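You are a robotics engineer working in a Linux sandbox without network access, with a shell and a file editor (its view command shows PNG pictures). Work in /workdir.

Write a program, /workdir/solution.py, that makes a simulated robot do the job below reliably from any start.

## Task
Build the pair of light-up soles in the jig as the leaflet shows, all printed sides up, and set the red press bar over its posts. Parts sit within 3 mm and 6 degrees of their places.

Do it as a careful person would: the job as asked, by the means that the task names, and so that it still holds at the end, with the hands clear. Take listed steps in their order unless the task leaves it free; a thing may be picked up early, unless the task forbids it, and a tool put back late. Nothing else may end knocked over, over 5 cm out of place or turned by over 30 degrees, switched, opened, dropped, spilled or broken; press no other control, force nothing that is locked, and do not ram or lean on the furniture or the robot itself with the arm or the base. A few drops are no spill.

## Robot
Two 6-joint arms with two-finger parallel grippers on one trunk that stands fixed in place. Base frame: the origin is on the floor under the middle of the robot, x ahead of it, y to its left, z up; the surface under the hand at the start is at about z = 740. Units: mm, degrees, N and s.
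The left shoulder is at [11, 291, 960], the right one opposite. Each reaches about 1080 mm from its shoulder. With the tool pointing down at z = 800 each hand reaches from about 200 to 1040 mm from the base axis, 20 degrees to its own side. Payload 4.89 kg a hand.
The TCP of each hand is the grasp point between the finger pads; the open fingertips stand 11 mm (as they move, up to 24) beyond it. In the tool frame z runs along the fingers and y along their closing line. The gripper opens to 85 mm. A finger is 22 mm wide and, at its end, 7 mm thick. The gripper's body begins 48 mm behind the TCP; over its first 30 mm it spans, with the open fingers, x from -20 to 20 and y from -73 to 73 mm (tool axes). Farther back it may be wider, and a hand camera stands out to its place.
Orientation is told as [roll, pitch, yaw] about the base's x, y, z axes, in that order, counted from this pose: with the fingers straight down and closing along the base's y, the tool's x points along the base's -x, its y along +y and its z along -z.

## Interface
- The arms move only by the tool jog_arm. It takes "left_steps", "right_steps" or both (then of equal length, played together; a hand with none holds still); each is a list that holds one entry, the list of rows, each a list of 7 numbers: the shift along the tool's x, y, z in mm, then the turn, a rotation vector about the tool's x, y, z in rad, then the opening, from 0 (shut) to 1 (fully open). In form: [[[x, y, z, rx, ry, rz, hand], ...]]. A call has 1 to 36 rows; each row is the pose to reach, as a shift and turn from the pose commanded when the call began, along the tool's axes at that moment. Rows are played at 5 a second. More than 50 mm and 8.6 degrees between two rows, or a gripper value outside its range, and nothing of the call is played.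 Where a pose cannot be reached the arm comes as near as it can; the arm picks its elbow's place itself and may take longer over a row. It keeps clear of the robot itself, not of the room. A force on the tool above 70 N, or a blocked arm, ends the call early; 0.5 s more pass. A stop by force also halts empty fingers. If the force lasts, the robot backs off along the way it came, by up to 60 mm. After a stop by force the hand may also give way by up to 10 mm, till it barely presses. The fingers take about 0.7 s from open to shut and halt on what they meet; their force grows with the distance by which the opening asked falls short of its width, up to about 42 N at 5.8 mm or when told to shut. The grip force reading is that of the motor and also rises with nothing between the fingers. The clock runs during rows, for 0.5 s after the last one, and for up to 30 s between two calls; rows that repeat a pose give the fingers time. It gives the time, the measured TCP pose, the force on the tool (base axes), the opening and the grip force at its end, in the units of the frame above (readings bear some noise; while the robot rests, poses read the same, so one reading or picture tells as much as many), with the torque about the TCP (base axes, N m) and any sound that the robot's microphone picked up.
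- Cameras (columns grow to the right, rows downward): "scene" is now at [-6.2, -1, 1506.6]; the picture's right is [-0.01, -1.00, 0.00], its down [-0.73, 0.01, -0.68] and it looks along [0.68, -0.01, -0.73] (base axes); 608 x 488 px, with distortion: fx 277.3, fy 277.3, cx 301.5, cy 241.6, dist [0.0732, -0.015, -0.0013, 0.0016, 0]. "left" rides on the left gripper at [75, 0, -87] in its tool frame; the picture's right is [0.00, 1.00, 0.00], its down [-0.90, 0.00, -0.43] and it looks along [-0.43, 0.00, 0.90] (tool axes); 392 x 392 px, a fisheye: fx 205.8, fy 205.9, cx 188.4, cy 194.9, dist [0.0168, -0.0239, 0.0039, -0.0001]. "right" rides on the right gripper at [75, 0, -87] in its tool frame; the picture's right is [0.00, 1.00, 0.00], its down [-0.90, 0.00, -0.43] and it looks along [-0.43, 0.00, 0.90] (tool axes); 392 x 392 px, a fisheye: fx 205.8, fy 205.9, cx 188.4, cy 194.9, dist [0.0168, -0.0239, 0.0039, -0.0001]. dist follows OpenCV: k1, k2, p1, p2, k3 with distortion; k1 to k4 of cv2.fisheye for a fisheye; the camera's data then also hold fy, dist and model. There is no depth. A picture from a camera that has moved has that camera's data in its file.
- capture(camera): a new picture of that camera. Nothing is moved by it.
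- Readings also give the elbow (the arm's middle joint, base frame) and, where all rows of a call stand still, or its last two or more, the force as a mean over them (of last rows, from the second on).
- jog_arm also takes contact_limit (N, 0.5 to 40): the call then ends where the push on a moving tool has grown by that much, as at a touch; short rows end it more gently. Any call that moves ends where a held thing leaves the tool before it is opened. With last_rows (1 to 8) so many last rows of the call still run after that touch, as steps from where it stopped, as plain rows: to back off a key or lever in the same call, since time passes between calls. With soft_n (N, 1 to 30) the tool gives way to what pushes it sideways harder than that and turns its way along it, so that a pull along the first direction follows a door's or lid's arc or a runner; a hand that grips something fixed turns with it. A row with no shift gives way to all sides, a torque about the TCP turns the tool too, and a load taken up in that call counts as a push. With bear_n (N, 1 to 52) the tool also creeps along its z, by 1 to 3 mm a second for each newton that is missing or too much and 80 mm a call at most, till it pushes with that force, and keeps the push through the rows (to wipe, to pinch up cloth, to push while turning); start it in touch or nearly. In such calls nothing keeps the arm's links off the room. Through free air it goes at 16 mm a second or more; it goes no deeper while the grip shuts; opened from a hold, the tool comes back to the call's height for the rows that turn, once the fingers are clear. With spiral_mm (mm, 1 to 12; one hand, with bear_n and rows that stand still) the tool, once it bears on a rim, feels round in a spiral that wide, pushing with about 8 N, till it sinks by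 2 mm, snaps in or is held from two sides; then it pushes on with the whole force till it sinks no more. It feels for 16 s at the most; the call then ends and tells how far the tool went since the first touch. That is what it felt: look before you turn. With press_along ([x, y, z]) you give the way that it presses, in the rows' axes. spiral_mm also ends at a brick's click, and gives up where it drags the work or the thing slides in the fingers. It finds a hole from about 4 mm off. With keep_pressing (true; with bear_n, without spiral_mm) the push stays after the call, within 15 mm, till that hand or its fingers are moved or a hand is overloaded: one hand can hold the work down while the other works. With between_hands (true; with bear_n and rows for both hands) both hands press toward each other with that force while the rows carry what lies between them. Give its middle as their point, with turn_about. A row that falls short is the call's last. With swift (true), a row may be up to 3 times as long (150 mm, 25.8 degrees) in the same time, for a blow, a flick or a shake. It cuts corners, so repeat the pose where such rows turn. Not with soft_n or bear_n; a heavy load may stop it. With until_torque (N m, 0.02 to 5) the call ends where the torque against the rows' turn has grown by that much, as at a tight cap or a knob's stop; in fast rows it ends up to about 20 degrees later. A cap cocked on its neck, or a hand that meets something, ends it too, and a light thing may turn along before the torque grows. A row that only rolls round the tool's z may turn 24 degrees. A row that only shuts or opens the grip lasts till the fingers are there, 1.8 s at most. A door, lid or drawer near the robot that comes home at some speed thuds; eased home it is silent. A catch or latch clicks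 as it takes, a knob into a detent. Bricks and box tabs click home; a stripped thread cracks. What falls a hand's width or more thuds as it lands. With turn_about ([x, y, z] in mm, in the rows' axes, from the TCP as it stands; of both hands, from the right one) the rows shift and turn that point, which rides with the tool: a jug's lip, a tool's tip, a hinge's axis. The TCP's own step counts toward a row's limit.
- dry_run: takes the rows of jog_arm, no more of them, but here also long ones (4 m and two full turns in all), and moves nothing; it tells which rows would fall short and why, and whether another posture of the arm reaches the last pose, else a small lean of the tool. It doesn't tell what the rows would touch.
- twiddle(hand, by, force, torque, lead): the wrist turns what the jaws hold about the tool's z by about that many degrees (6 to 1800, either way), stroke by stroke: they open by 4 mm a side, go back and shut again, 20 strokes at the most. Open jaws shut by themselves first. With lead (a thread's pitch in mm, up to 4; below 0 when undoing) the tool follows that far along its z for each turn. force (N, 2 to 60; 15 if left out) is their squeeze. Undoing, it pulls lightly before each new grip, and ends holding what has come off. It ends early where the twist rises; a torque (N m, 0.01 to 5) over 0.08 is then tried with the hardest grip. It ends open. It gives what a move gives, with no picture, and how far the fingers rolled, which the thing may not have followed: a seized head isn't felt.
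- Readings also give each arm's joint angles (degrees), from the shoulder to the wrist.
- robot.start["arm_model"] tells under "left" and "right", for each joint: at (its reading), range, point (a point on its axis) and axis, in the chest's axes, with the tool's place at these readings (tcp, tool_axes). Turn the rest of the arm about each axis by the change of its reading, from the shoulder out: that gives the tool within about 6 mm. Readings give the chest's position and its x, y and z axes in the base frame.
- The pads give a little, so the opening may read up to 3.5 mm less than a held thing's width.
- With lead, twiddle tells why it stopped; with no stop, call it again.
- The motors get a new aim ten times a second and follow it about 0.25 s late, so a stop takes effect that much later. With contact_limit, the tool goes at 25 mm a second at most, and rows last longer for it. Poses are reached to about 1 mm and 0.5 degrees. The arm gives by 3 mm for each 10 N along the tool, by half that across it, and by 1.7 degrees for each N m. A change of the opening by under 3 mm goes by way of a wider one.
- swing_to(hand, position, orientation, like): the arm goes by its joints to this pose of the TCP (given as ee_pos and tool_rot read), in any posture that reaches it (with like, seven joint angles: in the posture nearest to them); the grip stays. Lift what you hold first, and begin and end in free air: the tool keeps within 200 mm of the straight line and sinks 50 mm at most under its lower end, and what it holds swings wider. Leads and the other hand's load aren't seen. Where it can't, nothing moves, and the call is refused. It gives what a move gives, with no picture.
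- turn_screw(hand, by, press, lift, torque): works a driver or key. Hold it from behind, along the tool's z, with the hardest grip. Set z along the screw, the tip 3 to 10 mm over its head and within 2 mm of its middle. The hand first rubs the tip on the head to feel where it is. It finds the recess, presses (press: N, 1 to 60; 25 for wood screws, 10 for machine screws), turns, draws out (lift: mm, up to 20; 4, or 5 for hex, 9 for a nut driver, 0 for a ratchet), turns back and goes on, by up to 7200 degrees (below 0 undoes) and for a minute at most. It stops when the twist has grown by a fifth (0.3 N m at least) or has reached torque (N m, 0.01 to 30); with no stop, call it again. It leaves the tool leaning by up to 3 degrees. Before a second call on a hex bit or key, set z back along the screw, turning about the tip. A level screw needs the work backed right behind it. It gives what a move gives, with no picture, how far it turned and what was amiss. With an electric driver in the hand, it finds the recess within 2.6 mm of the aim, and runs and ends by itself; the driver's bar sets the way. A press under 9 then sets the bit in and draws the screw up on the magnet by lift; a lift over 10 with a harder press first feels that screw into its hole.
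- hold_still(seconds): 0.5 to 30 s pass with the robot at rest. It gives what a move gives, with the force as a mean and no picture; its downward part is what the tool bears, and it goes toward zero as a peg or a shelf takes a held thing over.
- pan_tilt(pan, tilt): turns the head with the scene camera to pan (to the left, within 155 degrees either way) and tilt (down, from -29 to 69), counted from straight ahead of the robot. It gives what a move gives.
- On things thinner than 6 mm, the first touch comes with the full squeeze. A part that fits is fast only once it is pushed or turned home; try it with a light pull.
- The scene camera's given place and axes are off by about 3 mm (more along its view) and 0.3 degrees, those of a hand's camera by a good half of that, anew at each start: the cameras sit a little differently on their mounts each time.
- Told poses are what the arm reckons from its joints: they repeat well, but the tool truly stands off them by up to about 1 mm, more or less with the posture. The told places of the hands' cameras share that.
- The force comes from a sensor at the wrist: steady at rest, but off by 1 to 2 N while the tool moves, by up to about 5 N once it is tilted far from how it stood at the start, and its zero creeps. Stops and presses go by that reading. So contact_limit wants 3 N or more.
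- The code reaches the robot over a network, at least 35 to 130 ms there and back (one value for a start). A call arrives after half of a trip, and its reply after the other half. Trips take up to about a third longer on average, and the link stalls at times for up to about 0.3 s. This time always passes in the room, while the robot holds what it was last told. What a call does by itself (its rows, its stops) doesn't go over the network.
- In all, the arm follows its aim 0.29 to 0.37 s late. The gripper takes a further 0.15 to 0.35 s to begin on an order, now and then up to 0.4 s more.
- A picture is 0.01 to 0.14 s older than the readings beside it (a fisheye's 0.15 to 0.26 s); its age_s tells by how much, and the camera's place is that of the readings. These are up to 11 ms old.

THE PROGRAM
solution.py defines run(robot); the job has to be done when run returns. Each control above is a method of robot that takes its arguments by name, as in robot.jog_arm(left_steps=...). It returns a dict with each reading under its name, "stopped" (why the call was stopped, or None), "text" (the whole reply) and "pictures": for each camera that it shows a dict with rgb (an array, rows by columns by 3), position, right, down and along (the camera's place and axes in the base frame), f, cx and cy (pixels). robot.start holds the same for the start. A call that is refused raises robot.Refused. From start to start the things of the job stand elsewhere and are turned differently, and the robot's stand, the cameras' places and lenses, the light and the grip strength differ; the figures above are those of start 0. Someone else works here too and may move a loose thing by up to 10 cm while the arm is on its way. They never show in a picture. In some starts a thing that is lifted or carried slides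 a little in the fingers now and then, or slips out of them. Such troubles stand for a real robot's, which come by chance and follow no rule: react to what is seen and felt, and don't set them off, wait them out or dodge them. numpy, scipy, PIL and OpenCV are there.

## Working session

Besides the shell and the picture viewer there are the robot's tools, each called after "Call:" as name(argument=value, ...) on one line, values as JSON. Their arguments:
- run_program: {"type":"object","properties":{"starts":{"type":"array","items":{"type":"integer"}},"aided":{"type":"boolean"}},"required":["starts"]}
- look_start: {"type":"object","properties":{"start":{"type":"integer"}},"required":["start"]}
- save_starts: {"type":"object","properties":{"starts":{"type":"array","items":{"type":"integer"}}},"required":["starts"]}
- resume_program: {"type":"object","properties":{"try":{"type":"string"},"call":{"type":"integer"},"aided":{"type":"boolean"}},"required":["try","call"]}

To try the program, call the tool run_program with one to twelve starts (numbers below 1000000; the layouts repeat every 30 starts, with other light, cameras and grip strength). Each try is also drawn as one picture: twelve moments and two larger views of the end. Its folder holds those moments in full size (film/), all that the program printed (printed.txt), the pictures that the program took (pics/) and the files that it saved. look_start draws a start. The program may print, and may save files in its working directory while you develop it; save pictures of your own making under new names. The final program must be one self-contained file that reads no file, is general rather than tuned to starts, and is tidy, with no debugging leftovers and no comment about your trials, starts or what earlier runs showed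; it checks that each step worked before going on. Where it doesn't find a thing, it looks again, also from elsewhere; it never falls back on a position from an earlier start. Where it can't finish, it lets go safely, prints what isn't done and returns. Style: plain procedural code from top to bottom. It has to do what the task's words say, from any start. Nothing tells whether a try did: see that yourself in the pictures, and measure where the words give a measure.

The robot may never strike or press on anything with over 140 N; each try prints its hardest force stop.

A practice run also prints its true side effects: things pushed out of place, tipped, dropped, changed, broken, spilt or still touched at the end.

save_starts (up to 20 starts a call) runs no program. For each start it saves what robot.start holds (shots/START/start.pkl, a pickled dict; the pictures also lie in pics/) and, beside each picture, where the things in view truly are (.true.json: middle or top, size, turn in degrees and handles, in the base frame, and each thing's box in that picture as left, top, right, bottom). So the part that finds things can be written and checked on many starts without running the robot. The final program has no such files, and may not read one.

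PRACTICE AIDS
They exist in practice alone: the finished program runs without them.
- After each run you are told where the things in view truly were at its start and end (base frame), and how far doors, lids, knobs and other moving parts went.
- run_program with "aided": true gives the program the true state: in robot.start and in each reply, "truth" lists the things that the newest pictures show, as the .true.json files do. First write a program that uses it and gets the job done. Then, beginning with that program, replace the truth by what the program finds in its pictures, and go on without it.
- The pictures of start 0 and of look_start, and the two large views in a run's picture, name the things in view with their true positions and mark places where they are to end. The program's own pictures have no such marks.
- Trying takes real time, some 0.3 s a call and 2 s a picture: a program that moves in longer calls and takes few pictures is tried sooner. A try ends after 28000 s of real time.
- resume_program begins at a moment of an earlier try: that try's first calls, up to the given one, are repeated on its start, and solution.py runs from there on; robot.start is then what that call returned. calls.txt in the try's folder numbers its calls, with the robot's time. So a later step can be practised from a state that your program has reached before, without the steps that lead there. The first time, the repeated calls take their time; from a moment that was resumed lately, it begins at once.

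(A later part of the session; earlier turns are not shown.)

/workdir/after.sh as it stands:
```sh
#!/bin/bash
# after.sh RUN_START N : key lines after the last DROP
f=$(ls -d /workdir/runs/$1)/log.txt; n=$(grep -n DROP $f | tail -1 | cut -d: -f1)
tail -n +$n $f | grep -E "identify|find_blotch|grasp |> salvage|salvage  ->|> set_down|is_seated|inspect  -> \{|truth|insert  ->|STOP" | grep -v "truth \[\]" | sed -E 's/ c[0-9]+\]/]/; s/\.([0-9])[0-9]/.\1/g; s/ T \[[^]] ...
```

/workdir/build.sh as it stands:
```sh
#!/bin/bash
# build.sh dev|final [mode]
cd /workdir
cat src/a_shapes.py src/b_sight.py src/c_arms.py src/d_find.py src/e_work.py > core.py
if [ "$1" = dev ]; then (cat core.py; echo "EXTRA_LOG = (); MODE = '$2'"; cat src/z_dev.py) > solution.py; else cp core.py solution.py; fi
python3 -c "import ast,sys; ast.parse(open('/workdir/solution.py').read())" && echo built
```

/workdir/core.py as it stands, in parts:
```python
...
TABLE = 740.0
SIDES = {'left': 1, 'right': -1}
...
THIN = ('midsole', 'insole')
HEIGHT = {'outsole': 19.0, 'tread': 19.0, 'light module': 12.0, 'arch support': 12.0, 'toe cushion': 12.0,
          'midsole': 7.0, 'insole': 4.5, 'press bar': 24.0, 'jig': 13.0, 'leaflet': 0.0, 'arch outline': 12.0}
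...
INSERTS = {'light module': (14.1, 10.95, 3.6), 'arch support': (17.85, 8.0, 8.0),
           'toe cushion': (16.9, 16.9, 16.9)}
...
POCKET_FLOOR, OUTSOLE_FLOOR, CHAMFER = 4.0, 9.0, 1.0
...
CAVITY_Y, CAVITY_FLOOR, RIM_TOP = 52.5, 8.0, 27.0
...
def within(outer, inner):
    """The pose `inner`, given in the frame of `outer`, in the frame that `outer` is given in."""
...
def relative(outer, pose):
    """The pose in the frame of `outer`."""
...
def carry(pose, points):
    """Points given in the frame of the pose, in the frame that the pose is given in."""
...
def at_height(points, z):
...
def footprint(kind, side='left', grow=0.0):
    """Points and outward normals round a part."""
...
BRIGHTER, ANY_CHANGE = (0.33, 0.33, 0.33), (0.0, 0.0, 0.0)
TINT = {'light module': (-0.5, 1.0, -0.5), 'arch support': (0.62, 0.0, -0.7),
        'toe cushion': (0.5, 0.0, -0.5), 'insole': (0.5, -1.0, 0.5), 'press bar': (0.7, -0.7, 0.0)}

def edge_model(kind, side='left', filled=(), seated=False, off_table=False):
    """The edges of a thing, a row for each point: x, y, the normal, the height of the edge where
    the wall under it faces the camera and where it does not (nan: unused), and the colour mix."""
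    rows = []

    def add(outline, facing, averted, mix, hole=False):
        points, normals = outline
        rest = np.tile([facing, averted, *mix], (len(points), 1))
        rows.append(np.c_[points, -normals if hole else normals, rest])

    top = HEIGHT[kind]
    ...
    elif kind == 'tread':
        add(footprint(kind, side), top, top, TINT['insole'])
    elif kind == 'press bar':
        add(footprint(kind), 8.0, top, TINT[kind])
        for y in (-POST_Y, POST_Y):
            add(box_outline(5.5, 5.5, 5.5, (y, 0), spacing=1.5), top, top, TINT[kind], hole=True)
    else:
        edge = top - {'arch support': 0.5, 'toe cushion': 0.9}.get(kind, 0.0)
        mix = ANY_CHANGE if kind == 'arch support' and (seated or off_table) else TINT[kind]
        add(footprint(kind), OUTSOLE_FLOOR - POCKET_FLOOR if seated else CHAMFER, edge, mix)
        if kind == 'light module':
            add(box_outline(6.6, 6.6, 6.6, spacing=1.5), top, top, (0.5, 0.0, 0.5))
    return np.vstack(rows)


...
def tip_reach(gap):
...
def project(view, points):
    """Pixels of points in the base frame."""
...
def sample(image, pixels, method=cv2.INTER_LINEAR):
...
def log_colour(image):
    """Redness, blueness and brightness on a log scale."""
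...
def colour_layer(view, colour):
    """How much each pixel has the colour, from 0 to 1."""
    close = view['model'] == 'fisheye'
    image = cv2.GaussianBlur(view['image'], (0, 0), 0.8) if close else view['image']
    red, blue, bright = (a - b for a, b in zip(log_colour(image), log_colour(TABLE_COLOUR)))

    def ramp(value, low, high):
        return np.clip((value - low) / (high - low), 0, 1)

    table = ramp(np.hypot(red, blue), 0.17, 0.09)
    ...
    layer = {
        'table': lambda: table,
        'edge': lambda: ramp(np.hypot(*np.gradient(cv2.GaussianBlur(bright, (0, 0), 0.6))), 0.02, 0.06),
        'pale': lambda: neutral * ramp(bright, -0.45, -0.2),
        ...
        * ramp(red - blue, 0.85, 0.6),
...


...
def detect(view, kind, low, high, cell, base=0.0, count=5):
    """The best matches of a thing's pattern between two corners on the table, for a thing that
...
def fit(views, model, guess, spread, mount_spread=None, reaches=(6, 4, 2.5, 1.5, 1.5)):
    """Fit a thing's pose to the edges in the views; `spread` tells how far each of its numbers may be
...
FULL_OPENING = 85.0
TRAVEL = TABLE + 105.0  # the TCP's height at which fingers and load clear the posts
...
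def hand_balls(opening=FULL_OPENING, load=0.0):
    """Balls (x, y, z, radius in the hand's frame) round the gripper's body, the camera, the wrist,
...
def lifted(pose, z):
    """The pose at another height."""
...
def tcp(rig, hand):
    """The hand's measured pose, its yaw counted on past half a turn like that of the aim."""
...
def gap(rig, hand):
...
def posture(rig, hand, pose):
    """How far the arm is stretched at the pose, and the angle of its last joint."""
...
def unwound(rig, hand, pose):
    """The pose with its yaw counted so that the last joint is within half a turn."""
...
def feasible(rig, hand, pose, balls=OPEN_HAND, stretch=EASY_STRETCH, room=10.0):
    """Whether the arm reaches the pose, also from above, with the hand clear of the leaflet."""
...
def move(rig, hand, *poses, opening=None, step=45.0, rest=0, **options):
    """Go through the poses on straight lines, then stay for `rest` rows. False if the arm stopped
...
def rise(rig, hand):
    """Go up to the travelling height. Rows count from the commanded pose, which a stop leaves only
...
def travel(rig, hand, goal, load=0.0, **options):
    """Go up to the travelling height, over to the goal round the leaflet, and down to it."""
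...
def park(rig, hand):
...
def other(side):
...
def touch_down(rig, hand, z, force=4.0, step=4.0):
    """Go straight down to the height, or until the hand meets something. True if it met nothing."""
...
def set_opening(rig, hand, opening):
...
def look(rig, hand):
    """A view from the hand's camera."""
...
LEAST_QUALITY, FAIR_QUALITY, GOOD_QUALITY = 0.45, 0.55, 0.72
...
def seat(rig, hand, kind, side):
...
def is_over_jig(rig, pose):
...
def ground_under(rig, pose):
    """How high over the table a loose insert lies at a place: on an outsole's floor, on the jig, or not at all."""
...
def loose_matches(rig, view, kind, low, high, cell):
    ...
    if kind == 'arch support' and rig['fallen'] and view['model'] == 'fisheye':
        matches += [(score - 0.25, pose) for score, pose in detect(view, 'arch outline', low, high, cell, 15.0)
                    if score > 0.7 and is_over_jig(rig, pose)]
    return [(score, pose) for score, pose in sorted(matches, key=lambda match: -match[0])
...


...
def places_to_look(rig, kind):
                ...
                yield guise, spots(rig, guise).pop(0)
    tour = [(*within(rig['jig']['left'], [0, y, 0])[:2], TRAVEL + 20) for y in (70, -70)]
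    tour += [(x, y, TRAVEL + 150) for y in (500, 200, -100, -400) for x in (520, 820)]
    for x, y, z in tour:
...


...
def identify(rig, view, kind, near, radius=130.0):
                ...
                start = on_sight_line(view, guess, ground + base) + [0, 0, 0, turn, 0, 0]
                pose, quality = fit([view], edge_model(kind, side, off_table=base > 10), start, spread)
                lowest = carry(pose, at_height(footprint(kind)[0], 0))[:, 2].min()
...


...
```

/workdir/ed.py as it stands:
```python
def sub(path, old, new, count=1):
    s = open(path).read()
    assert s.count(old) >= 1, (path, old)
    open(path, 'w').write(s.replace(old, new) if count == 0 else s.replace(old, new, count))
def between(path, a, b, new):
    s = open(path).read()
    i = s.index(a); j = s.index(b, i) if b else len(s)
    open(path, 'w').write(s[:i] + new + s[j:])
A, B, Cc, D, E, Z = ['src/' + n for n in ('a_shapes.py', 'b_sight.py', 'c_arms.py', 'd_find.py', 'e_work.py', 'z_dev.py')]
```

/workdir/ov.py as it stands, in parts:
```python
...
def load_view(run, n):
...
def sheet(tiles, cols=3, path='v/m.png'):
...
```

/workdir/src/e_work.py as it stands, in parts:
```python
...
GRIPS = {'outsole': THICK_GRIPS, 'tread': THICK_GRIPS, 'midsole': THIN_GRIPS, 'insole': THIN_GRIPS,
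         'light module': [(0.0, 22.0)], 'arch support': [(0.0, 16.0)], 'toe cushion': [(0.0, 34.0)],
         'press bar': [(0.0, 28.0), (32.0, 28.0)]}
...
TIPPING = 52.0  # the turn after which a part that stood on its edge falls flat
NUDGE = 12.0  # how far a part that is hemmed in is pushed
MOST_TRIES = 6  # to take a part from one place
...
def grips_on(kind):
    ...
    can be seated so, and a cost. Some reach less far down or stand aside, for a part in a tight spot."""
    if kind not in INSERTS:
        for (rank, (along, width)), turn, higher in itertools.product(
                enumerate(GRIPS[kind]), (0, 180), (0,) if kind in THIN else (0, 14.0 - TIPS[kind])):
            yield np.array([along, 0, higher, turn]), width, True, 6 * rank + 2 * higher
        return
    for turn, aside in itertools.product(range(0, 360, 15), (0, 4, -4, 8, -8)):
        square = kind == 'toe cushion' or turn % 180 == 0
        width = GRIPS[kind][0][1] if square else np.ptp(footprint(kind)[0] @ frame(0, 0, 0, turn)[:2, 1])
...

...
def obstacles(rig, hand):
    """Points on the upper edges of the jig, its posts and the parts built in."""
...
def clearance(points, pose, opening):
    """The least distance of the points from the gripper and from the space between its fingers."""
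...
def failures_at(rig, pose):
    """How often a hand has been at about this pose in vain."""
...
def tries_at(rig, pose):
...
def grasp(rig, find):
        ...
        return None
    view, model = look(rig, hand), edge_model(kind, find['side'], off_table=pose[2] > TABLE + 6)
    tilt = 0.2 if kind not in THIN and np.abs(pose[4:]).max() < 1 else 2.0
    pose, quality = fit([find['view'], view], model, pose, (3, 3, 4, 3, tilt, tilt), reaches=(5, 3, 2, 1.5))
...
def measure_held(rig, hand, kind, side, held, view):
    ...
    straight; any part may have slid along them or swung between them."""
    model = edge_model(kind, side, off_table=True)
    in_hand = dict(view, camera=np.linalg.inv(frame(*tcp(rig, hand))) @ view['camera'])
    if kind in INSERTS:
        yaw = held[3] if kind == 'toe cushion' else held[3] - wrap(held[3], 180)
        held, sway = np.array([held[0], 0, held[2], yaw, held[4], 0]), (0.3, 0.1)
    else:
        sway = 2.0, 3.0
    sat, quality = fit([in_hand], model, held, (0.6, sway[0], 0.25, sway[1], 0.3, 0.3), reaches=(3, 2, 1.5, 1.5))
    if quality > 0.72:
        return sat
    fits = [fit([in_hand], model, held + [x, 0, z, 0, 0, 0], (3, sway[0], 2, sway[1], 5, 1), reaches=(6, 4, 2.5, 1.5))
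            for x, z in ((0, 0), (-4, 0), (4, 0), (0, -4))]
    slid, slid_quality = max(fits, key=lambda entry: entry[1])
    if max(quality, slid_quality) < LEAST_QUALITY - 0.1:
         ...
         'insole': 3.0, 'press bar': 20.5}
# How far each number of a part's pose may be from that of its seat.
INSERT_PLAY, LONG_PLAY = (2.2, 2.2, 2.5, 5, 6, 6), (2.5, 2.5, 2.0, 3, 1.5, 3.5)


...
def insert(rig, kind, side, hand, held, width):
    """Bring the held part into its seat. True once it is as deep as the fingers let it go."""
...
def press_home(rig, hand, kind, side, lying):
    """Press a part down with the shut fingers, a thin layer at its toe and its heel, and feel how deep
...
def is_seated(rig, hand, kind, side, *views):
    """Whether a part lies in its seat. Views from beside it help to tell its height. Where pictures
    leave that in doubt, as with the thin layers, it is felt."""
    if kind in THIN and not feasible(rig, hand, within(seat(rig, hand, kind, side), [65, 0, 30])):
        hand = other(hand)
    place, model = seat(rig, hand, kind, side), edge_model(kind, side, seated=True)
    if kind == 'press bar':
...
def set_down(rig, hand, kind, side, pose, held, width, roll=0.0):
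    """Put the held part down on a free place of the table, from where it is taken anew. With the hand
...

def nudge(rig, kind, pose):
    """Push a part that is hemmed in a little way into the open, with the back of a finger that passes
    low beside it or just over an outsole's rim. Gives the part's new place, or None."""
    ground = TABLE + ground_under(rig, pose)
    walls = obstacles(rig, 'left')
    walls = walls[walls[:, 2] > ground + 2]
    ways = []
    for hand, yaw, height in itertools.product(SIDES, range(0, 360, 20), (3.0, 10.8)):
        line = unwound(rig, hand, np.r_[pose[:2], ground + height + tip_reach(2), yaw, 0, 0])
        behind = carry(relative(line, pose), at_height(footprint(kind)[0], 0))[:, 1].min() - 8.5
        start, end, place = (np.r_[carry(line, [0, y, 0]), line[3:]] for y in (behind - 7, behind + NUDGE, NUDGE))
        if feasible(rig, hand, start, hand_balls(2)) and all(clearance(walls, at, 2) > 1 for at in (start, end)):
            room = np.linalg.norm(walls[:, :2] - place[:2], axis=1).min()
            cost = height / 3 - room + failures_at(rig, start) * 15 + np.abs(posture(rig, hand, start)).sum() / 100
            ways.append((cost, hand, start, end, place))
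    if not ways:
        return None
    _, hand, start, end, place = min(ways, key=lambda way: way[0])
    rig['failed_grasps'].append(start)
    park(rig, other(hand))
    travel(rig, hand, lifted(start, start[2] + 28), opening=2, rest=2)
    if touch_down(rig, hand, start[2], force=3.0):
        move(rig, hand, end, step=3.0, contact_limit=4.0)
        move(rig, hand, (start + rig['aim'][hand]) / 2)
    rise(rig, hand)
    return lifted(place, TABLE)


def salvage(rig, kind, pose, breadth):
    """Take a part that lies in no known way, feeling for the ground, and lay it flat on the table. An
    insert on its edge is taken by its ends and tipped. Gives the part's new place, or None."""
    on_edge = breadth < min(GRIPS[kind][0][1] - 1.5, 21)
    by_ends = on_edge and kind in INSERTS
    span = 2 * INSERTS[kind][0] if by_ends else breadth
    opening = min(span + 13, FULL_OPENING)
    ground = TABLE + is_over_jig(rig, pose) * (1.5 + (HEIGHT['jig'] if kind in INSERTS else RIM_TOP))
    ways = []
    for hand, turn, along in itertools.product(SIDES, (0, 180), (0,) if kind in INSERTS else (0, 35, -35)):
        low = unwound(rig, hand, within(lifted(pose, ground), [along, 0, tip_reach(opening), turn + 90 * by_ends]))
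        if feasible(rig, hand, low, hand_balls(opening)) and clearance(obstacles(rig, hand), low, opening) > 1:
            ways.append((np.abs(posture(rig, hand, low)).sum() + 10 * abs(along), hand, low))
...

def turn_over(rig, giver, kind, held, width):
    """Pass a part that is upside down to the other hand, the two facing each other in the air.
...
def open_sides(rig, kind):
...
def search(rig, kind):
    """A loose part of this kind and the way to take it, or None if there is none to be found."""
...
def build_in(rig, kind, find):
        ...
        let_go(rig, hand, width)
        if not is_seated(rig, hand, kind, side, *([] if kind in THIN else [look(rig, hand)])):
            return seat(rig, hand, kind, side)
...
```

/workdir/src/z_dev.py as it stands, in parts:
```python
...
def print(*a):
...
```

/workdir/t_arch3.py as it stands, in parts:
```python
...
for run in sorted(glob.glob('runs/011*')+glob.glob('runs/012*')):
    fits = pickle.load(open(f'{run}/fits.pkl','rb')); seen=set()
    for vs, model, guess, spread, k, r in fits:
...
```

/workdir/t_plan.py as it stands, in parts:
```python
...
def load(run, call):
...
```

View /workdir/v/m.png

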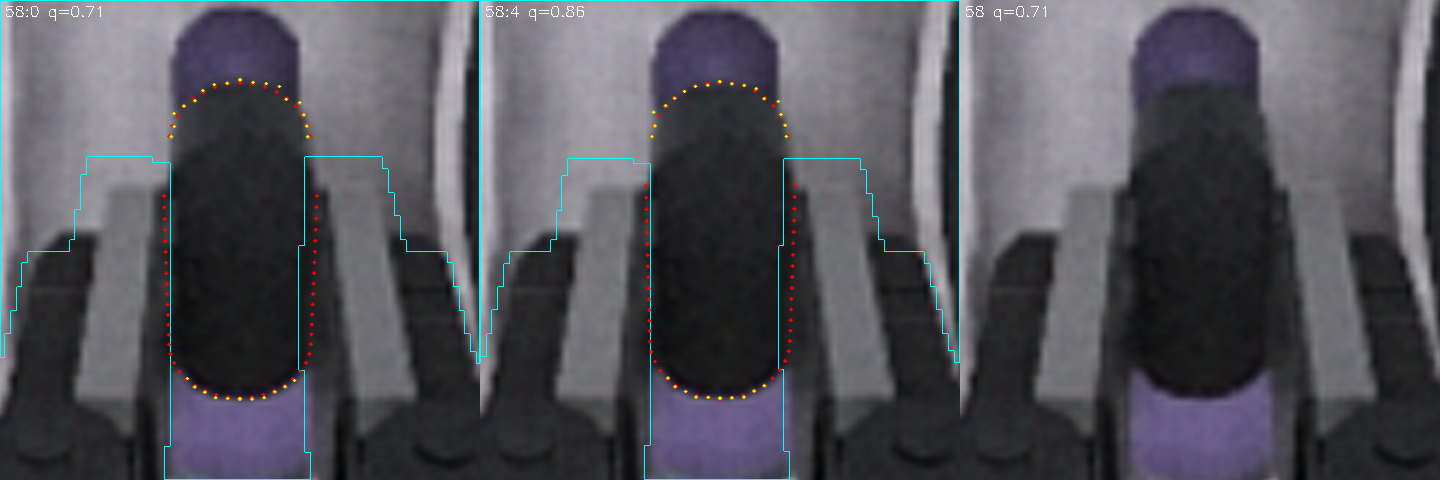

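```bash
cd /workdir && python3 - <<'EOF'
import pickle, glob, numpy as np, cv2, core as C, ov
tiles=[]
for r,n,p in (('017_start16',38,(661,210)),('017_start16',39,(661,210)),('017_start16',40,(661,210)),('017_start16',41,(661,210))):
    v,_=ov.load_view('runs/'+r,n); c=C.project(v,np.array([*p,759.])); s=200/60
    M=np.array([[s,0,200-s*c[0]],[0,s,200-s*c[1]]]); img=cv2.warpAffine(np.clip(v['image']*1.6,0,255).astype(np.uint8),M,(400,400),flags=cv2.INTER_CUBIC)
    m=cv2.warpAffine(v['clear']*255,M,(400,400),flags=cv2.INTER_NEAREST); cv2.drawContours(img,cv2.findContours(m,cv2.RETR_LIST,cv2.CHAIN_APPROX_NONE)[0],-1,(0,255,255),1)
    cv2.putText(img,f'{r} v{n}',(4,16),0,0.5,(255,255,0),1); tiles.append(img)
ov.sheet(tiles,4)
EOF
./after.sh 017_start9 30 | cut -c1-120; grep -n "fit \[" runs/017_start9/log.txt | awk -F'[][]' '{print $2}' | tail -1
```

```text
[372s] insert -> False 
[389s] is_seated [right arch left] -> False 
 truth [('arch supp', [706.0, 43.0, 759.0], 24.0, 0), ('arch supp', [876.0, -165.0, 746.0], 151.0, 0)]
[392s] identify [arch] -> None 
[392s] find_blotch [arch] -> None 
[395s] identify [arch] -> None 
[405s] identify [arch] -> [left (876.9 -164.1 738.5 150.8 -0 -0.2)] 
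[405s] inspect -> {hand=right grip=(0 0 30.2 180 0 0) width=16.0 opening=25.0 direct=True cost=8.2
[416s] grasp [] -> (0.4 -0.0 -30.9 -179.8 0.1 -0.0) 
[424s] insert -> True 
[433s] is_seated [right arch left] -> True 
 truth [('arch supp', [706.0, 43.0, 759.0], 24.0, 0), ('arch supp', [653.0, 202.0, 760.0], 180.0, 9)]
[442s] identify [arch] -> None 
[442s] find_blotch [arch] -> None 
[444s] identify [arch] -> None 
 truth [('arch supp', [653.0, 202.0, 760.0], 180.0, 9)]
[451s] identify [arch] -> None 
 truth [('arch supp', [706.0, 43.0, 759.0], 24.0, 0), ('arch supp', [653.0, 202.0, 760.0], 180.0, 9)]
[451s] find_blotch [arch] -> None 
[453s] identify [arch] -> None 
[456s] identify [arch] -> None 
[456s] find_blotch [arch] -> None 
[459s] identify [arch] -> None 
[461s] identify [arch] -> None 
[461s] find_blotch [arch] -> None 
[464s] identify [arch] -> None 
[469s] identify [arch] -> None 
[469s] find_blotch [arch] -> None 
[472s] identify [arch] -> None 
[477s] identify [arch] -> None 
142
```

View /workdir/v/m.png

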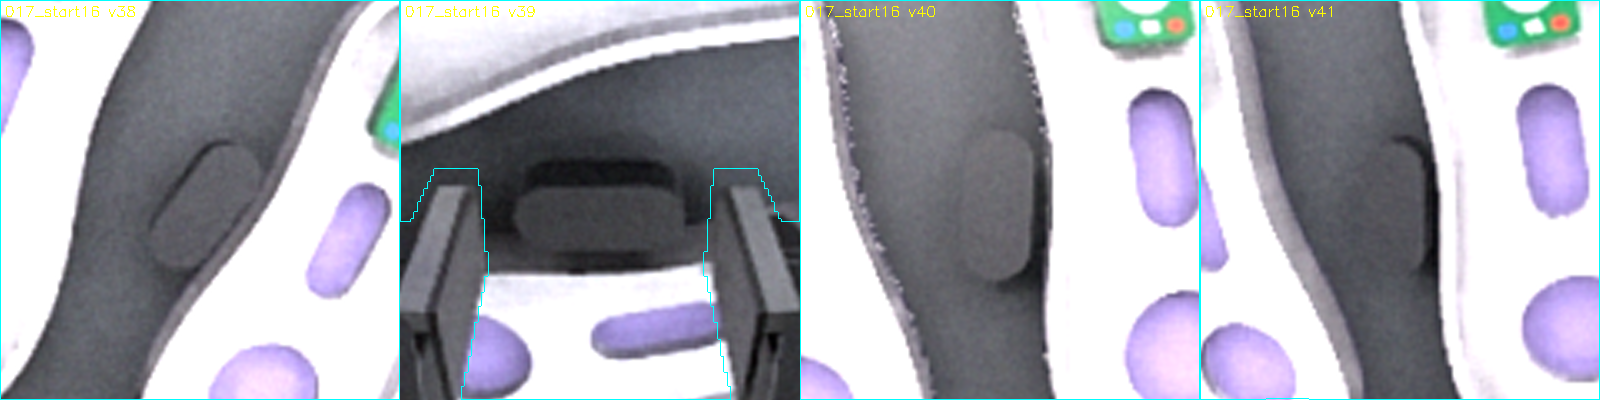

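```bash
cd /workdir && cat > t_jigarch.py <<'EOF'
import pickle, glob, numpy as np, cv2, core as C, ov, sys
cases=[('017_start16',(661,210,753,-12),range(38,139)),('017_start9',(706,43,753,24),range(50,149))]
for r,p,ns in cases:
    k=0
    for n in ns:
        try: v,pic=ov.load_view('runs/'+r,n)
        except Exception: continue
        if v['model']!='fisheye' or np.linalg.norm(v['camera'][:2,3]-p[:2])>130 or v['camera'][2,3]>990: continue
        pose=np.r_[p,0,0]
        inner=C.carry(pose,C.at_height(np.vstack([C.footprint('arch support',grow=g)[0] for g in (-3,-5,-7)]),12))
        ring=C.carry(pose,C.at_height(np.vstack([C.footprint('arch support',grow=g)[0] for g in (6,8,10)]),12))
        if C.sample(v['clear'],C.project(v,inner)[None]).min()==0: continue
        a=C.sample(v['image'],C.project(v,inner)[None])[0]; b=C.sample(v['image'],C.project(v,ring)[None])[0]; b=b[(b.max(1)<110)&(b[:,2]-b[:,0]<20)]
        f=lambda x: np.log((x[:,0]+4)/(x[:,2]+4))
        print(r,n,np.round(v['camera'][:3,3]-[p[0],p[1],0]),a.mean(0).round(),np.median(b,0).round(),'%.3f %.3f sd %.3f'%(f(a).mean(),np.median(f(b)),f(b).std()))
        k+=1
        if k>7: break
EOF
python3 t_jigarch.py
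```

```text
017_start16 38 [-25. -35. 934.] [61. 60. 65.] [62. 64. 68.] -0.062 -0.080 sd 0.026
017_start16 39 [-17. -78. 885.] [41. 41. 43.] [38. 38. 41.] -0.058 -0.073 sd 0.039
017_start16 40 [  4.   3. 929.] [68. 67. 70.] [66. 66. 70.] -0.034 -0.056 sd 0.017
017_start16 41 [-40.  48. 929.] [54. 53. 57.] [56. 56. 61.] -0.060 -0.080 sd 0.018
017_start16 45 [-81.  45. 896.] [43. 43. 46.] [42. 43. 46.] -0.049 -0.081 sd 0.032
017_start16 46 [-80.  43. 884.] [43. 42. 45.] [40. 41. 44.] -0.040 -0.075 sd 0.036
017_start16 47 [-50. -13. 933.] [53. 53. 57.] [52. 52. 57.] -0.067 -0.079 sd 0.023
017_start16 54 [  9.   7. 929.] [69. 68. 73.] [67. 68. 72.] -0.043 -0.068 sd 0.015
017_start9 51 [-40.  55. 933.] [73. 74. 80.] [70. 72. 78.] -0.089 -0.093 sd 0.029
017_start9 55 [-39. 109. 935.] [60. 60. 65.] [66. 69. 74.] -0.075 -0.104 sd 0.042
017_start9 56 [-84.  64. 935.] [53. 53. 56.] [54. 56. 60.] -0.056 -0.091 sd 0.040
017_start9 79 [ 53. 116. 933.] [69. 68. 72.] [68. 69. 74.] -0.038 -0.062 sd 0.040
017_start9 81 [  6.  11. 933.] [72. 70. 75.] [70. 70. 75.] -0.041 -0.064 sd 0.021
017_start9 82 [-39.  56. 933.] [56. 55. 59.] [61. 62. 68.] -0.059 -0.085 sd 0.036
017_start9 83 [-40.  37. 953.] [58. 57. 61.] [62. 63. 68.] -0.056 -0.080 sd 0.036
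017_start9 84 [ 54.  21. 932.] [91. 88. 92.] [79. 78. 82.] -0.017 -0.041 sd 0.020
```

```bash
cd /workdir && cat > t_jigarch2.py <<'EOF'
import pickle, glob, numpy as np, cv2, core as C, ov, sys
cases=[('017_start16',(661,210,753,-12),range(38,139)),('017_start9',(706,43,753,24),range(50,149)),('016_start5',(739,18,757,-2),range(50,120))]
m0=C.edge_model('arch support',off_table=True); m1=m0.copy(); m1[:,4]=m1[:,5]
for r,p,ns in cases:
    k=0
    for n in ns:
        try: v,pic=ov.load_view('runs/'+r,n)
        except Exception: continue
        if v['model']!='fisheye' or np.linalg.norm(v['camera'][:2,3]-p[:2])>130 or v['camera'][2,3]>990: continue
        pose=np.r_[p,0,0]
        inner=C.carry(pose,C.at_height(C.footprint('arch support',grow=-3)[0],12))
        if C.sample(v['clear'],C.project(v,inner)[None]).min()==0: continue
        out=[C.fit([v],m,pose+[1.5,-1.5,0,4,0,0],C.LYING) for m in (m0,m1)]
        d=C.detect(v,'arch outline',np.subtract(p[:2],130),np.add(p[:2],130),1.5,15.0,count=10)
        rank=[(i,round(s,2)) for i,(s,q) in enumerate(d) if np.linalg.norm(q[:2]-p[:2])<8]
        print(r,n,np.round(v['camera'][:3,3]-[p[0],p[1],0]),[(np.round(o[0][:2]-p[:2],1).tolist(),round(o[1],2)) for o in out],rank,[round(s,2) for s,_ in d[:5]])
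        k+=1
        if k>7: break
EOF
python3 t_jigarch2.py
```

```text
017_start16 38 [-25. -35. 934.] [([1.2, 2.7], 0.73), ([0.3, 0.8], 0.67)] [(0, 0.81)] [0.81, 0.68, 0.67, 0.64, 0.64]
017_start16 39 [-17. -78. 885.] [([0.2, 0.1], 0.66), ([0.3, 0.6], 0.77)] [(0, 0.86)] [0.86, 0.68, 0.67, 0.63, 0.62]
017_start16 40 [  4.   3. 929.] [([1.2, -0.7], 0.71), ([1.2, -0.7], 0.71)] [(3, 0.64)] [0.7, 0.66, 0.66, 0.64, 0.64]
017_start16 41 [-40.  48. 929.] [([2.3, 1.3], 0.41), ([1.6, 1.4], 0.41)] [(7, 0.64)] [0.7, 0.68, 0.68, 0.67, 0.65]
017_start16 45 [-81.  45. 896.] [([0.3, 2.6], 0.44), ([0.2, 1.0], 0.39)] [(1, 0.67)] [0.72, 0.67, 0.66, 0.65, 0.63]
017_start16 46 [-80.  43. 884.] [([-0.4, 1.0], 0.57), ([-0.3, 1.8], 0.35)] [(2, 0.66)] [0.88, 0.79, 0.66, 0.65, 0.65]
017_start16 47 [-50. -13. 933.] [([2.7, 1.8], 0.61), ([0.9, 0.6], 0.84)] [(1, 0.77)] [0.97, 0.77, 0.7, 0.7, 0.68]
017_start16 54 [  9.   7. 929.] [([1.3, -0.9], 0.76), ([1.3, -0.8], 0.76)] [(3, 0.66)] [0.94, 0.7, 0.67, 0.66, 0.64]
017_start9 51 [-40.  55. 933.] [([-1.4, -2.0], 0.21), ([-4.5, -2.4], 0.18)] [(1, 0.63)] [0.63, 0.63, 0.62, 0.61, 0.61]
017_start9 55 [-39. 109. 935.] [([0.2, 1.3], 0.31), ([0.2, 1.4], 0.48)] [(0, 0.75)] [0.75, 0.67, 0.65, 0.64, 0.63]
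017_start9 56 [-84.  64. 935.] [([3.5, -2.6], 0.35), ([-5.6, -2.5], 0.23)] [(0, 0.66)] [0.66, 0.66, 0.64, 0.64, 0.64]
017_start9 79 [ 53. 116. 933.] [([-3.5, -3.0], 0.3), ([0.6, -1.0], 0.51)] [(0, 0.77)] [0.77, 0.64, 0.64, 0.61, 0.61]
017_start9 81 [  6.  11. 933.] [([0.1, -0.6], 0.53), ([0.1, -0.6], 0.52)] [(0, 0.65)] [0.65, 0.6, 0.57, 0.56, 0.55]
017_start9 82 [-39.  56. 933.] [([1.3, -4.2], 0.38), ([0.2, -0.7], 0.58)] [(0, 0.7)] [0.7, 0.63, 0.62, 0.61, 0.61]
017_start9 83 [-40.  37. 953.] [([1.7, -2.2], 0.4), ([-0.0, -0.5], 0.51)] [(0, 0.67)] [0.67, 0.62, 0.62, 0.61, 0.58]
017_start9 84 [ 54.  21. 932.] [([-2.3, -2.0], 0.66), ([-0.2, -1.0], 0.75)] [(0, 0.75)] [0.75, 0.64, 0.64, 0.64, 0.56]
016_start5 55 [-28.  79. 930.] [([0.9, 0.5], 0.71), ([1.0, 0.4], 0.91)] [(1, 0.97)] [0.97, 0.97, 0.64, 0.62, 0.61]
016_start5 57 [  7. -16. 932.] [([0.2, -1.0], 0.75), ([0.2, -1.3], 0.76)] [(1, 0.91)] [0.95, 0.91, 0.62, 0.6, 0.6]
016_start5 58 [  3.  -1. 930.] [([0.4, 0.4], 0.85), ([0.4, 0.4], 0.85)] [(1, 0.91)] [0.95, 0.91, 0.64, 0.64, 0.64]
016_start5 59 [  4.   1. 931.] [([0.2, -0.8], 0.81), ([0.2, -0.8], 0.81)] [(1, 0.92)] [0.95, 0.92, 0.64, 0.62, 0.61]
016_start5 69 [-25.  99. 951.] [([-0.1, -1.3], 0.75), ([-0.1, -1.2], 0.8)] [(1, 0.9)] [0.92, 0.9, 0.7, 0.67, 0.67]
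016_start5 73 [  1.  -3. 930.] [([0.3, 0.3], 0.79), ([0.3, 0.3], 0.79)] [(1, 0.92)] [0.94, 0.92, 0.65, 0.65, 0.63]
016_start5 74 [  5.   1. 931.] [([0.4, -1.1], 0.77), ([0.4, -1.1], 0.77)] [(1, 0.9)] [0.95, 0.9, 0.62, 0.62, 0.61]
016_start5 75 [  8.   0. 930.] [([0.6, 0.4], 0.8), ([0.6, 0.4], 0.8)] [(1, 0.91)] [0.95, 0.91, 0.63, 0.63, 0.61]
```

```bash
cd /workdir && cat > t_jigarch3.py <<'EOF'
import pickle, glob, numpy as np, cv2, core as C, ov, sys
cases=[('017_start16',(661,210,753,-12),(38,39,40,41,45,46,47,54),(665,200),[(655,251)]),('017_start9',(706,43,753,24),(51,55,56,79,81,82,83,84),(665,150),[(653,202)]),('016_start5',(739,18,757,-2),(55,57,69),(715,50),[(705,102)])]
V=[(ov.load_view('runs/'+r,n)[0],p,j,b) for r,p,ns,j,b in cases for n in ns]
orig=C.colour_layer
def test(lo,hi,sig,masked):
    def layer(view,colour):
        if colour!='edge': return orig(view,colour)
        bright=C.log_colour(cv2.GaussianBlur(view['image'],(0,0),sig))[2]
        e=np.clip((np.hypot(*np.gradient(bright))-lo)/(hi-lo),0,1)
        if masked>=1: e=e*(1-cv2.dilate(orig(view,'table'),np.ones((7,7),np.uint8)))
        if masked>=2: e=e*(1-0.6*cv2.dilate(orig(view,'pale'),np.ones((7,7),np.uint8)))
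        return (e*view['clear']).astype(np.float32)
    C.colour_layer=layer
    T,F=[],[]
    for v,p,j,b in V:
        d=C.detect(v,'arch outline',np.subtract(j,(98,128)),np.add(j,(98,128)),1.5,15.0,count=8)
        T.append(max([s for s,q in d if np.linalg.norm(q[:2]-p[:2])<8],default=0))
        F.append(max([s for s,q in d if np.linalg.norm(q[:2]-p[:2])>20 and all(np.linalg.norm(q[:2]-x)>14 for x in b)],default=0))
    print(lo,hi,sig,masked,'wins',sum(np.array(T)>np.array(F)),'\n T',np.round(T,2).tolist(),'\n F',np.round(F,2).tolist())
for a in ((0.02,0.06,1.0,0),(0.02,0.06,1.0,1),(0.01,0.03,1.0,1),(0.01,0.03,1.0,2),(0.008,0.02,1.3,2),(0.006,0.02,1.0,2)): test(*a)
EOF
python3 t_jigarch3.py
cat > t_held.py <<'EOF'
import pickle, glob, numpy as np, core as C, ov
m0=C.edge_model('arch support',off_table=True); m1=m0.copy(); m1[:,4]=m1[:,5]; m2=np.vstack([m0,m1[m1[:,0]<-9]]) 
R={0:[],1:[]}; S={0:[],1:[]}
for run in sorted(glob.glob('runs/01[3467]_*')):
    for views,model,guess,spread,k,r in pickle.load(open(run+'/fits.pkl','rb')):
        if model.shape==m0.shape and np.allclose(model,m0) and np.allclose(spread,(0.6,0.3,0.25,0.1,0.3,0.3)) and abs(guess[4])<1:
            v,_=ov.load_view(run,views[0][0]); v['camera']=views[0][1]
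            for i,m in enumerate((m0,m1)):
                p,q=C.fit([v],m,guess,spread,reaches=(3,2,1.5,1.5)); R[i].append([p[0]-guess[0],q])
                p,q=max((C.fit([v],m,guess+[x,0,z,0,0,0],(3,.3,2,.1,5,1),reaches=(6,4,2.5,1.5)) for x,z in ((0,0),(-4,0),(4,0),(0,-4))),key=lambda e:e[1]); S[i].append([p[0]-guess[0],p[2]-guess[2],p[4]*np.cos(np.radians(guess[3])),q])
for i in (0,1): print(len(R[i]),np.percentile(R[i],[2,10,50,90,98],axis=0).round(2).T.tolist(),np.percentile(S[i],[10,50,90],axis=0).round(2).T.tolist())
EOF
python3 t_held.py
```

```text
0.02 0.06 1.0 0 wins 11 
 T [0.82, 0.87, 0.64, 0.63, 0.68, 0.66, 0.78, 0.65, 0.63, 0.74, 0.66, 0.77, 0.65, 0.7, 0.66, 0.75, 0.97, 0.91, 0.9] 
 F [0.68, 0.68, 0.7, 0.7, 0.73, 0.81, 0.7, 0.7, 0.7, 0.72, 0.72, 0.64, 0.61, 0.7, 0.68, 0.68, 0.65, 0.62, 0.71]
0.02 0.06 1.0 1 wins 15 
 T [0.82, 0.86, 0.64, 0.63, 0.68, 0.66, 0.78, 0.65, 0.0, 0.64, 0.62, 0.65, 0.65, 0.7, 0.66, 0.75, 0.97, 0.91, 0.9] 
 F [0.62, 0.62, 0.68, 0.62, 0.63, 0.64, 0.64, 0.66, 0.63, 0.63, 0.64, 0.61, 0.61, 0.64, 0.64, 0.57, 0.65, 0.6, 0.66]
0.01 0.03 1.0 1 wins 18 
 T [0.9, 0.84, 0.71, 0.72, 0.66, 0.68, 0.86, 0.78, 0.0, 0.71, 0.68, 0.69, 0.77, 0.86, 0.79, 0.85, 0.98, 0.89, 0.74] 
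 F [0.63, 0.68, 0.63, 0.62, 0.57, 0.6, 0.62, 0.61, 0.64, 0.64, 0.65, 0.6, 0.63, 0.65, 0.68, 0.6, 0.64, 0.61, 0.64]
0.01 0.03 1.0 2 wins 17 
 T [0.82, 0.84, 0.7, 0.68, 0.63, 0.67, 0.83, 0.74, 0.0, 0.67, 0.67, 0.61, 0.68, 0.79, 0.72, 0.65, 0.71, 0.55, 0.46] 
 F [0.56, 0.51, 0.55, 0.51, 0.53, 0.53, 0.55, 0.55, 0.48, 0.49, 0.49, 0.5, 0.51, 0.48, 0.48, 0.54, 0.51, 0.49, 0.55]
0.008 0.02 1.3 2 wins 16 
 T [0.82, 0.84, 0.75, 0.72, 0.66, 0.71, 0.84, 0.78, 0.0, 0.71, 0.72, 0.62, 0.73, 0.82, 0.77, 0.65, 0.69, 0.55, 0.0] 
 F [0.62, 0.58, 0.68, 0.59, 0.63, 0.59, 0.61, 0.7, 0.53, 0.54, 0.56, 0.56, 0.55, 0.5, 0.54, 0.6, 0.6, 0.56, 0.64]
0.006 0.02 1.0 2 wins 15 
 T [0.75, 0.7, 0.69, 0.68, 0.53, 0.59, 0.74, 0.72, 0.0, 0.72, 0.72, 0.64, 0.74, 0.83, 0.8, 0.66, 0.69, 0.43, 0.0] 
 F [0.55, 0.53, 0.61, 0.53, 0.56, 0.52, 0.55, 0.64, 0.54, 0.55, 0.57, 0.54, 0.52, 0.52, 0.54, 0.58, 0.59, 0.5, 0.57]
91 [[-1.02, -0.59, -0.03, 0.53, 0.72], [0.55, 0.59, 0.72, 0.79, 0.81]] [[-0.02, 1.28, 3.56], [-2.24, -1.04, 0.41], [-6.42, -4.48, 14.38], [0.78, 0.82, 0.87]]
91 [[-0.82, -0.26, 0.36, 1.0, 1.3], [0.57, 0.68, 0.81, 0.88, 0.9]] [[-0.67, 0.26, 1.38], [-1.05, 0.25, 1.06], [-14.9, 0.0, 1.12], [0.73, 0.83, 0.89]]
```

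```bash
cd /workdir && python3 - <<'EOF'
import re,glob,numpy as np
for kind in ('light module','arch support','toe cushion'):
  R=[]
  for f in sorted(glob.glob('/workdir/runs/01[1-7]*/log.txt')):
    L=open(f).read().split('\n'); cur=None
    for i,l in enumerate(L):
        m=re.search(r'measure_held \[(\w+) ([\w ]+) (\w+)\] -> \((.*)\)',l)
        if m: cur=m.group(2); wig=0
        if 'bear' in l or 'spiral' in l: wig=wig+1 if cur else 0
        m=re.search(r'entered (\S+) of (\S+) goal \[(.*)\] off \[(.*)\]',l)
        if m and cur==kind:
            g=list(map(float,m.group(3).split())); o=list(map(float,m.group(4).split()))
            if abs(g[4])<1.5 and float(m.group(1))>3.4 and abs(g[3])<10: R.append([*o,float(m.group(1)),wig])
  R=np.array(R); print(kind,len(R),R.mean(0).round(2),R.std(0).round(2),(R[:,4]>1).mean().round(2))
EOF
```

```text
light module 112 [-0.09  0.1   0.06  4.91  1.59] [0.24 0.24 0.16 0.47 0.53] 0.57
arch support 84 [-0.13  0.12  0.04  5.06  1.38] [0.38 0.25 0.22 0.49 0.53] 0.36
toe cushion 99 [-0.11  0.11 -0.01  4.68  1.56] [0.31 0.25 0.17 1.13 0.54] 0.54
```

```bash
cd /workdir && cat > /tmp/e2.py <<'EOF'
import sys; sys.path.insert(0,'/workdir')
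from ed import *
sub(A, '''def edge_model(kind, side='left', filled=(), seated=False, off_table=False):
    """The edges of a thing, a row for each point: x, y, the normal, the height of the edge where
    the wall under it faces the camera and where it does not (nan: unused), and the colour mix."""''',
'''def edge_model(kind, side='left', filled=(), where='table'):
    """The edges of a thing, a row for each point: x, y, the normal, the height of the edge where
    the wall under it faces the camera and where it does not (nan: unused), and the colour mix.
    An insert shows other edges on the 'table', on the 'jig', in the 'hand' and in its 'seat'."""''')
sub(A, '''        mix = ANY_CHANGE if kind == 'arch support' and (seated or off_table) else TINT[kind]
        add(footprint(kind), OUTSOLE_FLOOR - POCKET_FLOOR if seated else CHAMFER, edge, mix)
''', '''        foot = OUTSOLE_FLOOR - POCKET_FLOOR if where == 'seat' else CHAMFER
        if kind == 'arch support' and where != 'table':
            add(footprint(kind), edge if where == 'jig' else foot, edge, ANY_CHANGE)
        else:
            add(footprint(kind), foot, edge, TINT[kind])
''')
sub(B, """ramp(np.hypot(*np.gradient(cv2.GaussianBlur(bright, (0, 0), 0.6))), 0.02, 0.06),""",
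"""ramp(np.hypot(*np.gradient(cv2.GaussianBlur(bright, (0, 0), 0.6))), 0.01, 0.03)
        * (1 - cv2.dilate(table, np.ones((7, 7), np.uint8))),""")
sub(D, "edge_model(kind, side, off_table=base > 10)", "edge_model(kind, side, where='jig' if base > 10 else 'table')")
sub(D, """matches += [(score - 0.25, pose) for score, pose in detect(view, 'arch outline', low, high, cell, 15.0)
                    if score > 0.7 and""", """matches += [(score - 0.2, pose) for score, pose in detect(view, 'arch outline', low, high, cell, 15.0)
                    if score > 0.66 and""")
sub(D, """    tour = [(*within(rig['jig']['left'], [0, y, 0])[:2], TRAVEL + 20) for y in (70, -70)]
""", """    tour = [(*carry(rig['jig']['left'], [x, y, 0])[:2], TRAVEL) for y in (70, -70) for x in (-45, 45)]
""")
sub(E, """    view, model = look(rig, hand), edge_model(kind, find['side'], off_table=pose[2] > TABLE + 6)
""", """    view, model = look(rig, hand), edge_model(kind, find['side'], where='jig' if pose[2] > TABLE + 6 else 'table')
""")
sub(E, "edge_model(kind, side, off_table=True)", "edge_model(kind, side, where='hand')")
sub(E, "edge_model(kind, side, seated=True)", "edge_model(kind, side, where='seat')")
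sub(E, '''    if quality > 0.72:
        return sat
    fits = [fit([in_hand], model, held + [x, 0, z, 0, 0, 0], (3, sway[0], 2, sway[1], 5, 1), reaches=(6, 4, 2.5, 1.5))
            for x, z in ((0, 0), (-4, 0), (4, 0), (0, -4))]
''', '''    if quality > GOOD_QUALITY:
        return sat
    swing = 0.3 if kind == 'arch support' else 5.0  # its two round ends are all that shows, and they tell no tilt
    fits = [fit([in_hand], model, held + [x, 0, z, 0, 0, 0], (3, sway[0], 2, sway[1], swing, 1), reaches=(6, 4, 2.5, 1.5))
            for x, z in ((0, 0), (-4, 0), (4, 0), (0, -4))]
''')
sub(E, '''    if kind not in INSERTS:
        seated = (offset <= LONG_PLAY).all()
    elif views and (offset <= INSERT_PLAY).all():
        seated = True
    else:
        seated = (offset[[0, 1, 3]] < (4, 4, 10)).all() and press_home(rig, hand, kind, side, lying)
''', '''    if kind in INSERTS:
        seated = (offset[[0, 1, 3]] < (4, 4, 10)).all() and press_home(rig, hand, kind, side, lying)
    else:
        seated = (offset <= PLAY).all()
''')
sub(E, '''# How far each number of a part's pose may be from that of its seat.
INSERT_PLAY, LONG_PLAY = (2.2, 2.2, 2.5, 5, 6, 6), (2.5, 2.5, 2.0, 3, 1.5, 3.5)
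''', '''# How far each number of the pose of an outsole or the bar may be from that of its seat.
PLAY = (2.5, 2.5, 2.0, 3, 1.5, 3.5)
''')
sub(E, '''    """Whether a part lies in its seat. Views from beside it help to tell its height. Where pictures
    leave that in doubt, as with the thin layers, it is felt."""''', '''    """Whether a part lies in its seat. Views from beside an outsole or the bar tell its height; that of
    an insert or a thin layer is felt."""''')
sub(E, "*([] if kind in THIN else [look(rig, hand)])", "*([] if kind in THIN or kind in INSERTS else [look(rig, hand)])")
between(E, 'def nudge(', 'def turn_over(', '''def nudge(rig, kind, pose):
    """Push a part that is hemmed in a little way into the open, with the back of a finger that passes
    low beside it or just over an outsole's rim. Gives the part's new place, or None."""
    ground, ways = ground_under(rig, pose), []
    for hand in SIDES:
        walls = obstacles(rig, hand)
        walls = walls[walls[:, 2] > TABLE + ground + 2]
        for yaw, level in itertools.product(range(0, 360, 20), (ground + 3, RIM_TOP + 0.8)):
            line = unwound(rig, hand, np.r_[pose[:2], rig['jig'][hand][2] + level + tip_reach(2), yaw, 0, 0])
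            behind = carry(relative(line, pose), at_height(footprint(kind)[0], 0))[:, 1].min() - 8.5
            start, end, place = (np.r_[carry(line, [0, y, 0]), line[3:]] for y in (behind - 7, behind + NUDGE, NUDGE))
            before, after = (np.linalg.norm(walls[:, :2] - at[:2], axis=1).min() for at in (pose, place))
            if after > before and feasible(rig, hand, start, hand_balls(2)) \\
                    and min(clearance(walls, start, 2), clearance(walls, end, 2)) > 1:
                cost = level / 3 - after + 15 * failures_at(rig, start) + np.abs(posture(rig, hand, start)).sum() / 100
                ways.append((cost, hand, start, end, place))
    if not ways:
        return None
    _, hand, start, end, place = min(ways, key=lambda way: way[0])
    rig['failed_grasps'].append(start)
    park(rig, other(hand))
    travel(rig, hand, lifted(start, start[2] + 28), opening=2, rest=2)
    if touch_down(rig, hand, start[2], force=3.0) or tcp(rig, hand)[2] < start[2] + 0.7:
        move(rig, hand, end, step=3.0, contact_limit=4.0)
        move(rig, hand, (start + rig['aim'][hand]) / 2)
    rise(rig, hand)
    return lifted(place, TABLE)


def salvage(rig, kind, pose, breadth):
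    """Take a part that lies in no known way, feeling for the ground, and lay it on the table. One that
    stands on its edge is tipped there, an insert held by its ends. Gives the part's new place, or None."""
    on_edge = breadth < min(GRIPS[kind][0][1] - 1.5, 21)
    ground = TABLE + is_over_jig(rig, pose) * (1.5 + (HEIGHT['jig'] if kind in INSERTS else RIM_TOP))
    ways = []
    for hand, turn, (along, by_ends) in itertools.product(
            SIDES, (0, 180), ((0, False), (0, True)) if kind in INSERTS else ((0, False), (35, False), (-35, False))):
        span = 2 * INSERTS[kind][0] if by_ends else breadth
        opening = min(span + 13, FULL_OPENING)
        low = unwound(rig, hand, within(lifted(pose, ground), [along, 0, tip_reach(opening), turn + 90 * by_ends]))
        if feasible(rig, hand, low, hand_balls(opening)) and clearance(obstacles(rig, hand), low, opening) > 1:
            cost = np.abs(posture(rig, hand, low)).sum() + 10 * abs(along) + 500 * (by_ends != on_edge)
            ways.append((cost, hand, low, by_ends, span, opening))
    if not ways or tries_at(rig, pose) == MOST_TRIES - 2:
        return nudge(rig, kind, pose)
    _, hand, low, by_ends, span, opening = min(ways, key=lambda way: way[0])
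    park(rig, other(hand))
    travel(rig, hand, lifted(low, TRAVEL), opening=opening)
    move(rig, hand, lifted(low, low[2] + 45), step=15.0)
    touch_down(rig, hand, low[2] - 1, force=3.0)
    move(rig, hand, rig['aim'][hand] + [0, 0, 3.5 + tip_reach(span) - tip_reach(opening), 0, 0, 0])
    move(rig, hand, opening=0.0, rest=7)
    width = gap(rig, hand)
    if not 3 < width < span + 3:
        set_opening(rig, hand, opening)
        rise(rig, hand)
        return None
    move(rig, hand, rig['aim'][hand] + [0, 0, 15, 0, 0, 0], step=5.0)
    held = relative(within([0, 0, 15, 0, TIPPING * (on_edge and by_ends)], [0, 0, tip_reach(width)]), np.zeros(6))
    return set_down(rig, hand, kind, open_sides(rig, kind)[0], np.r_[pose[:2], TABLE, low[3:]], held, width,
                    TIPPING * (on_edge and kind == 'press bar'))


''')
EOF
python3 /tmp/e2.py && ./build.sh dev drop_late && grep -n "off_table\|seated=" src/*.py
```

```text
built
```

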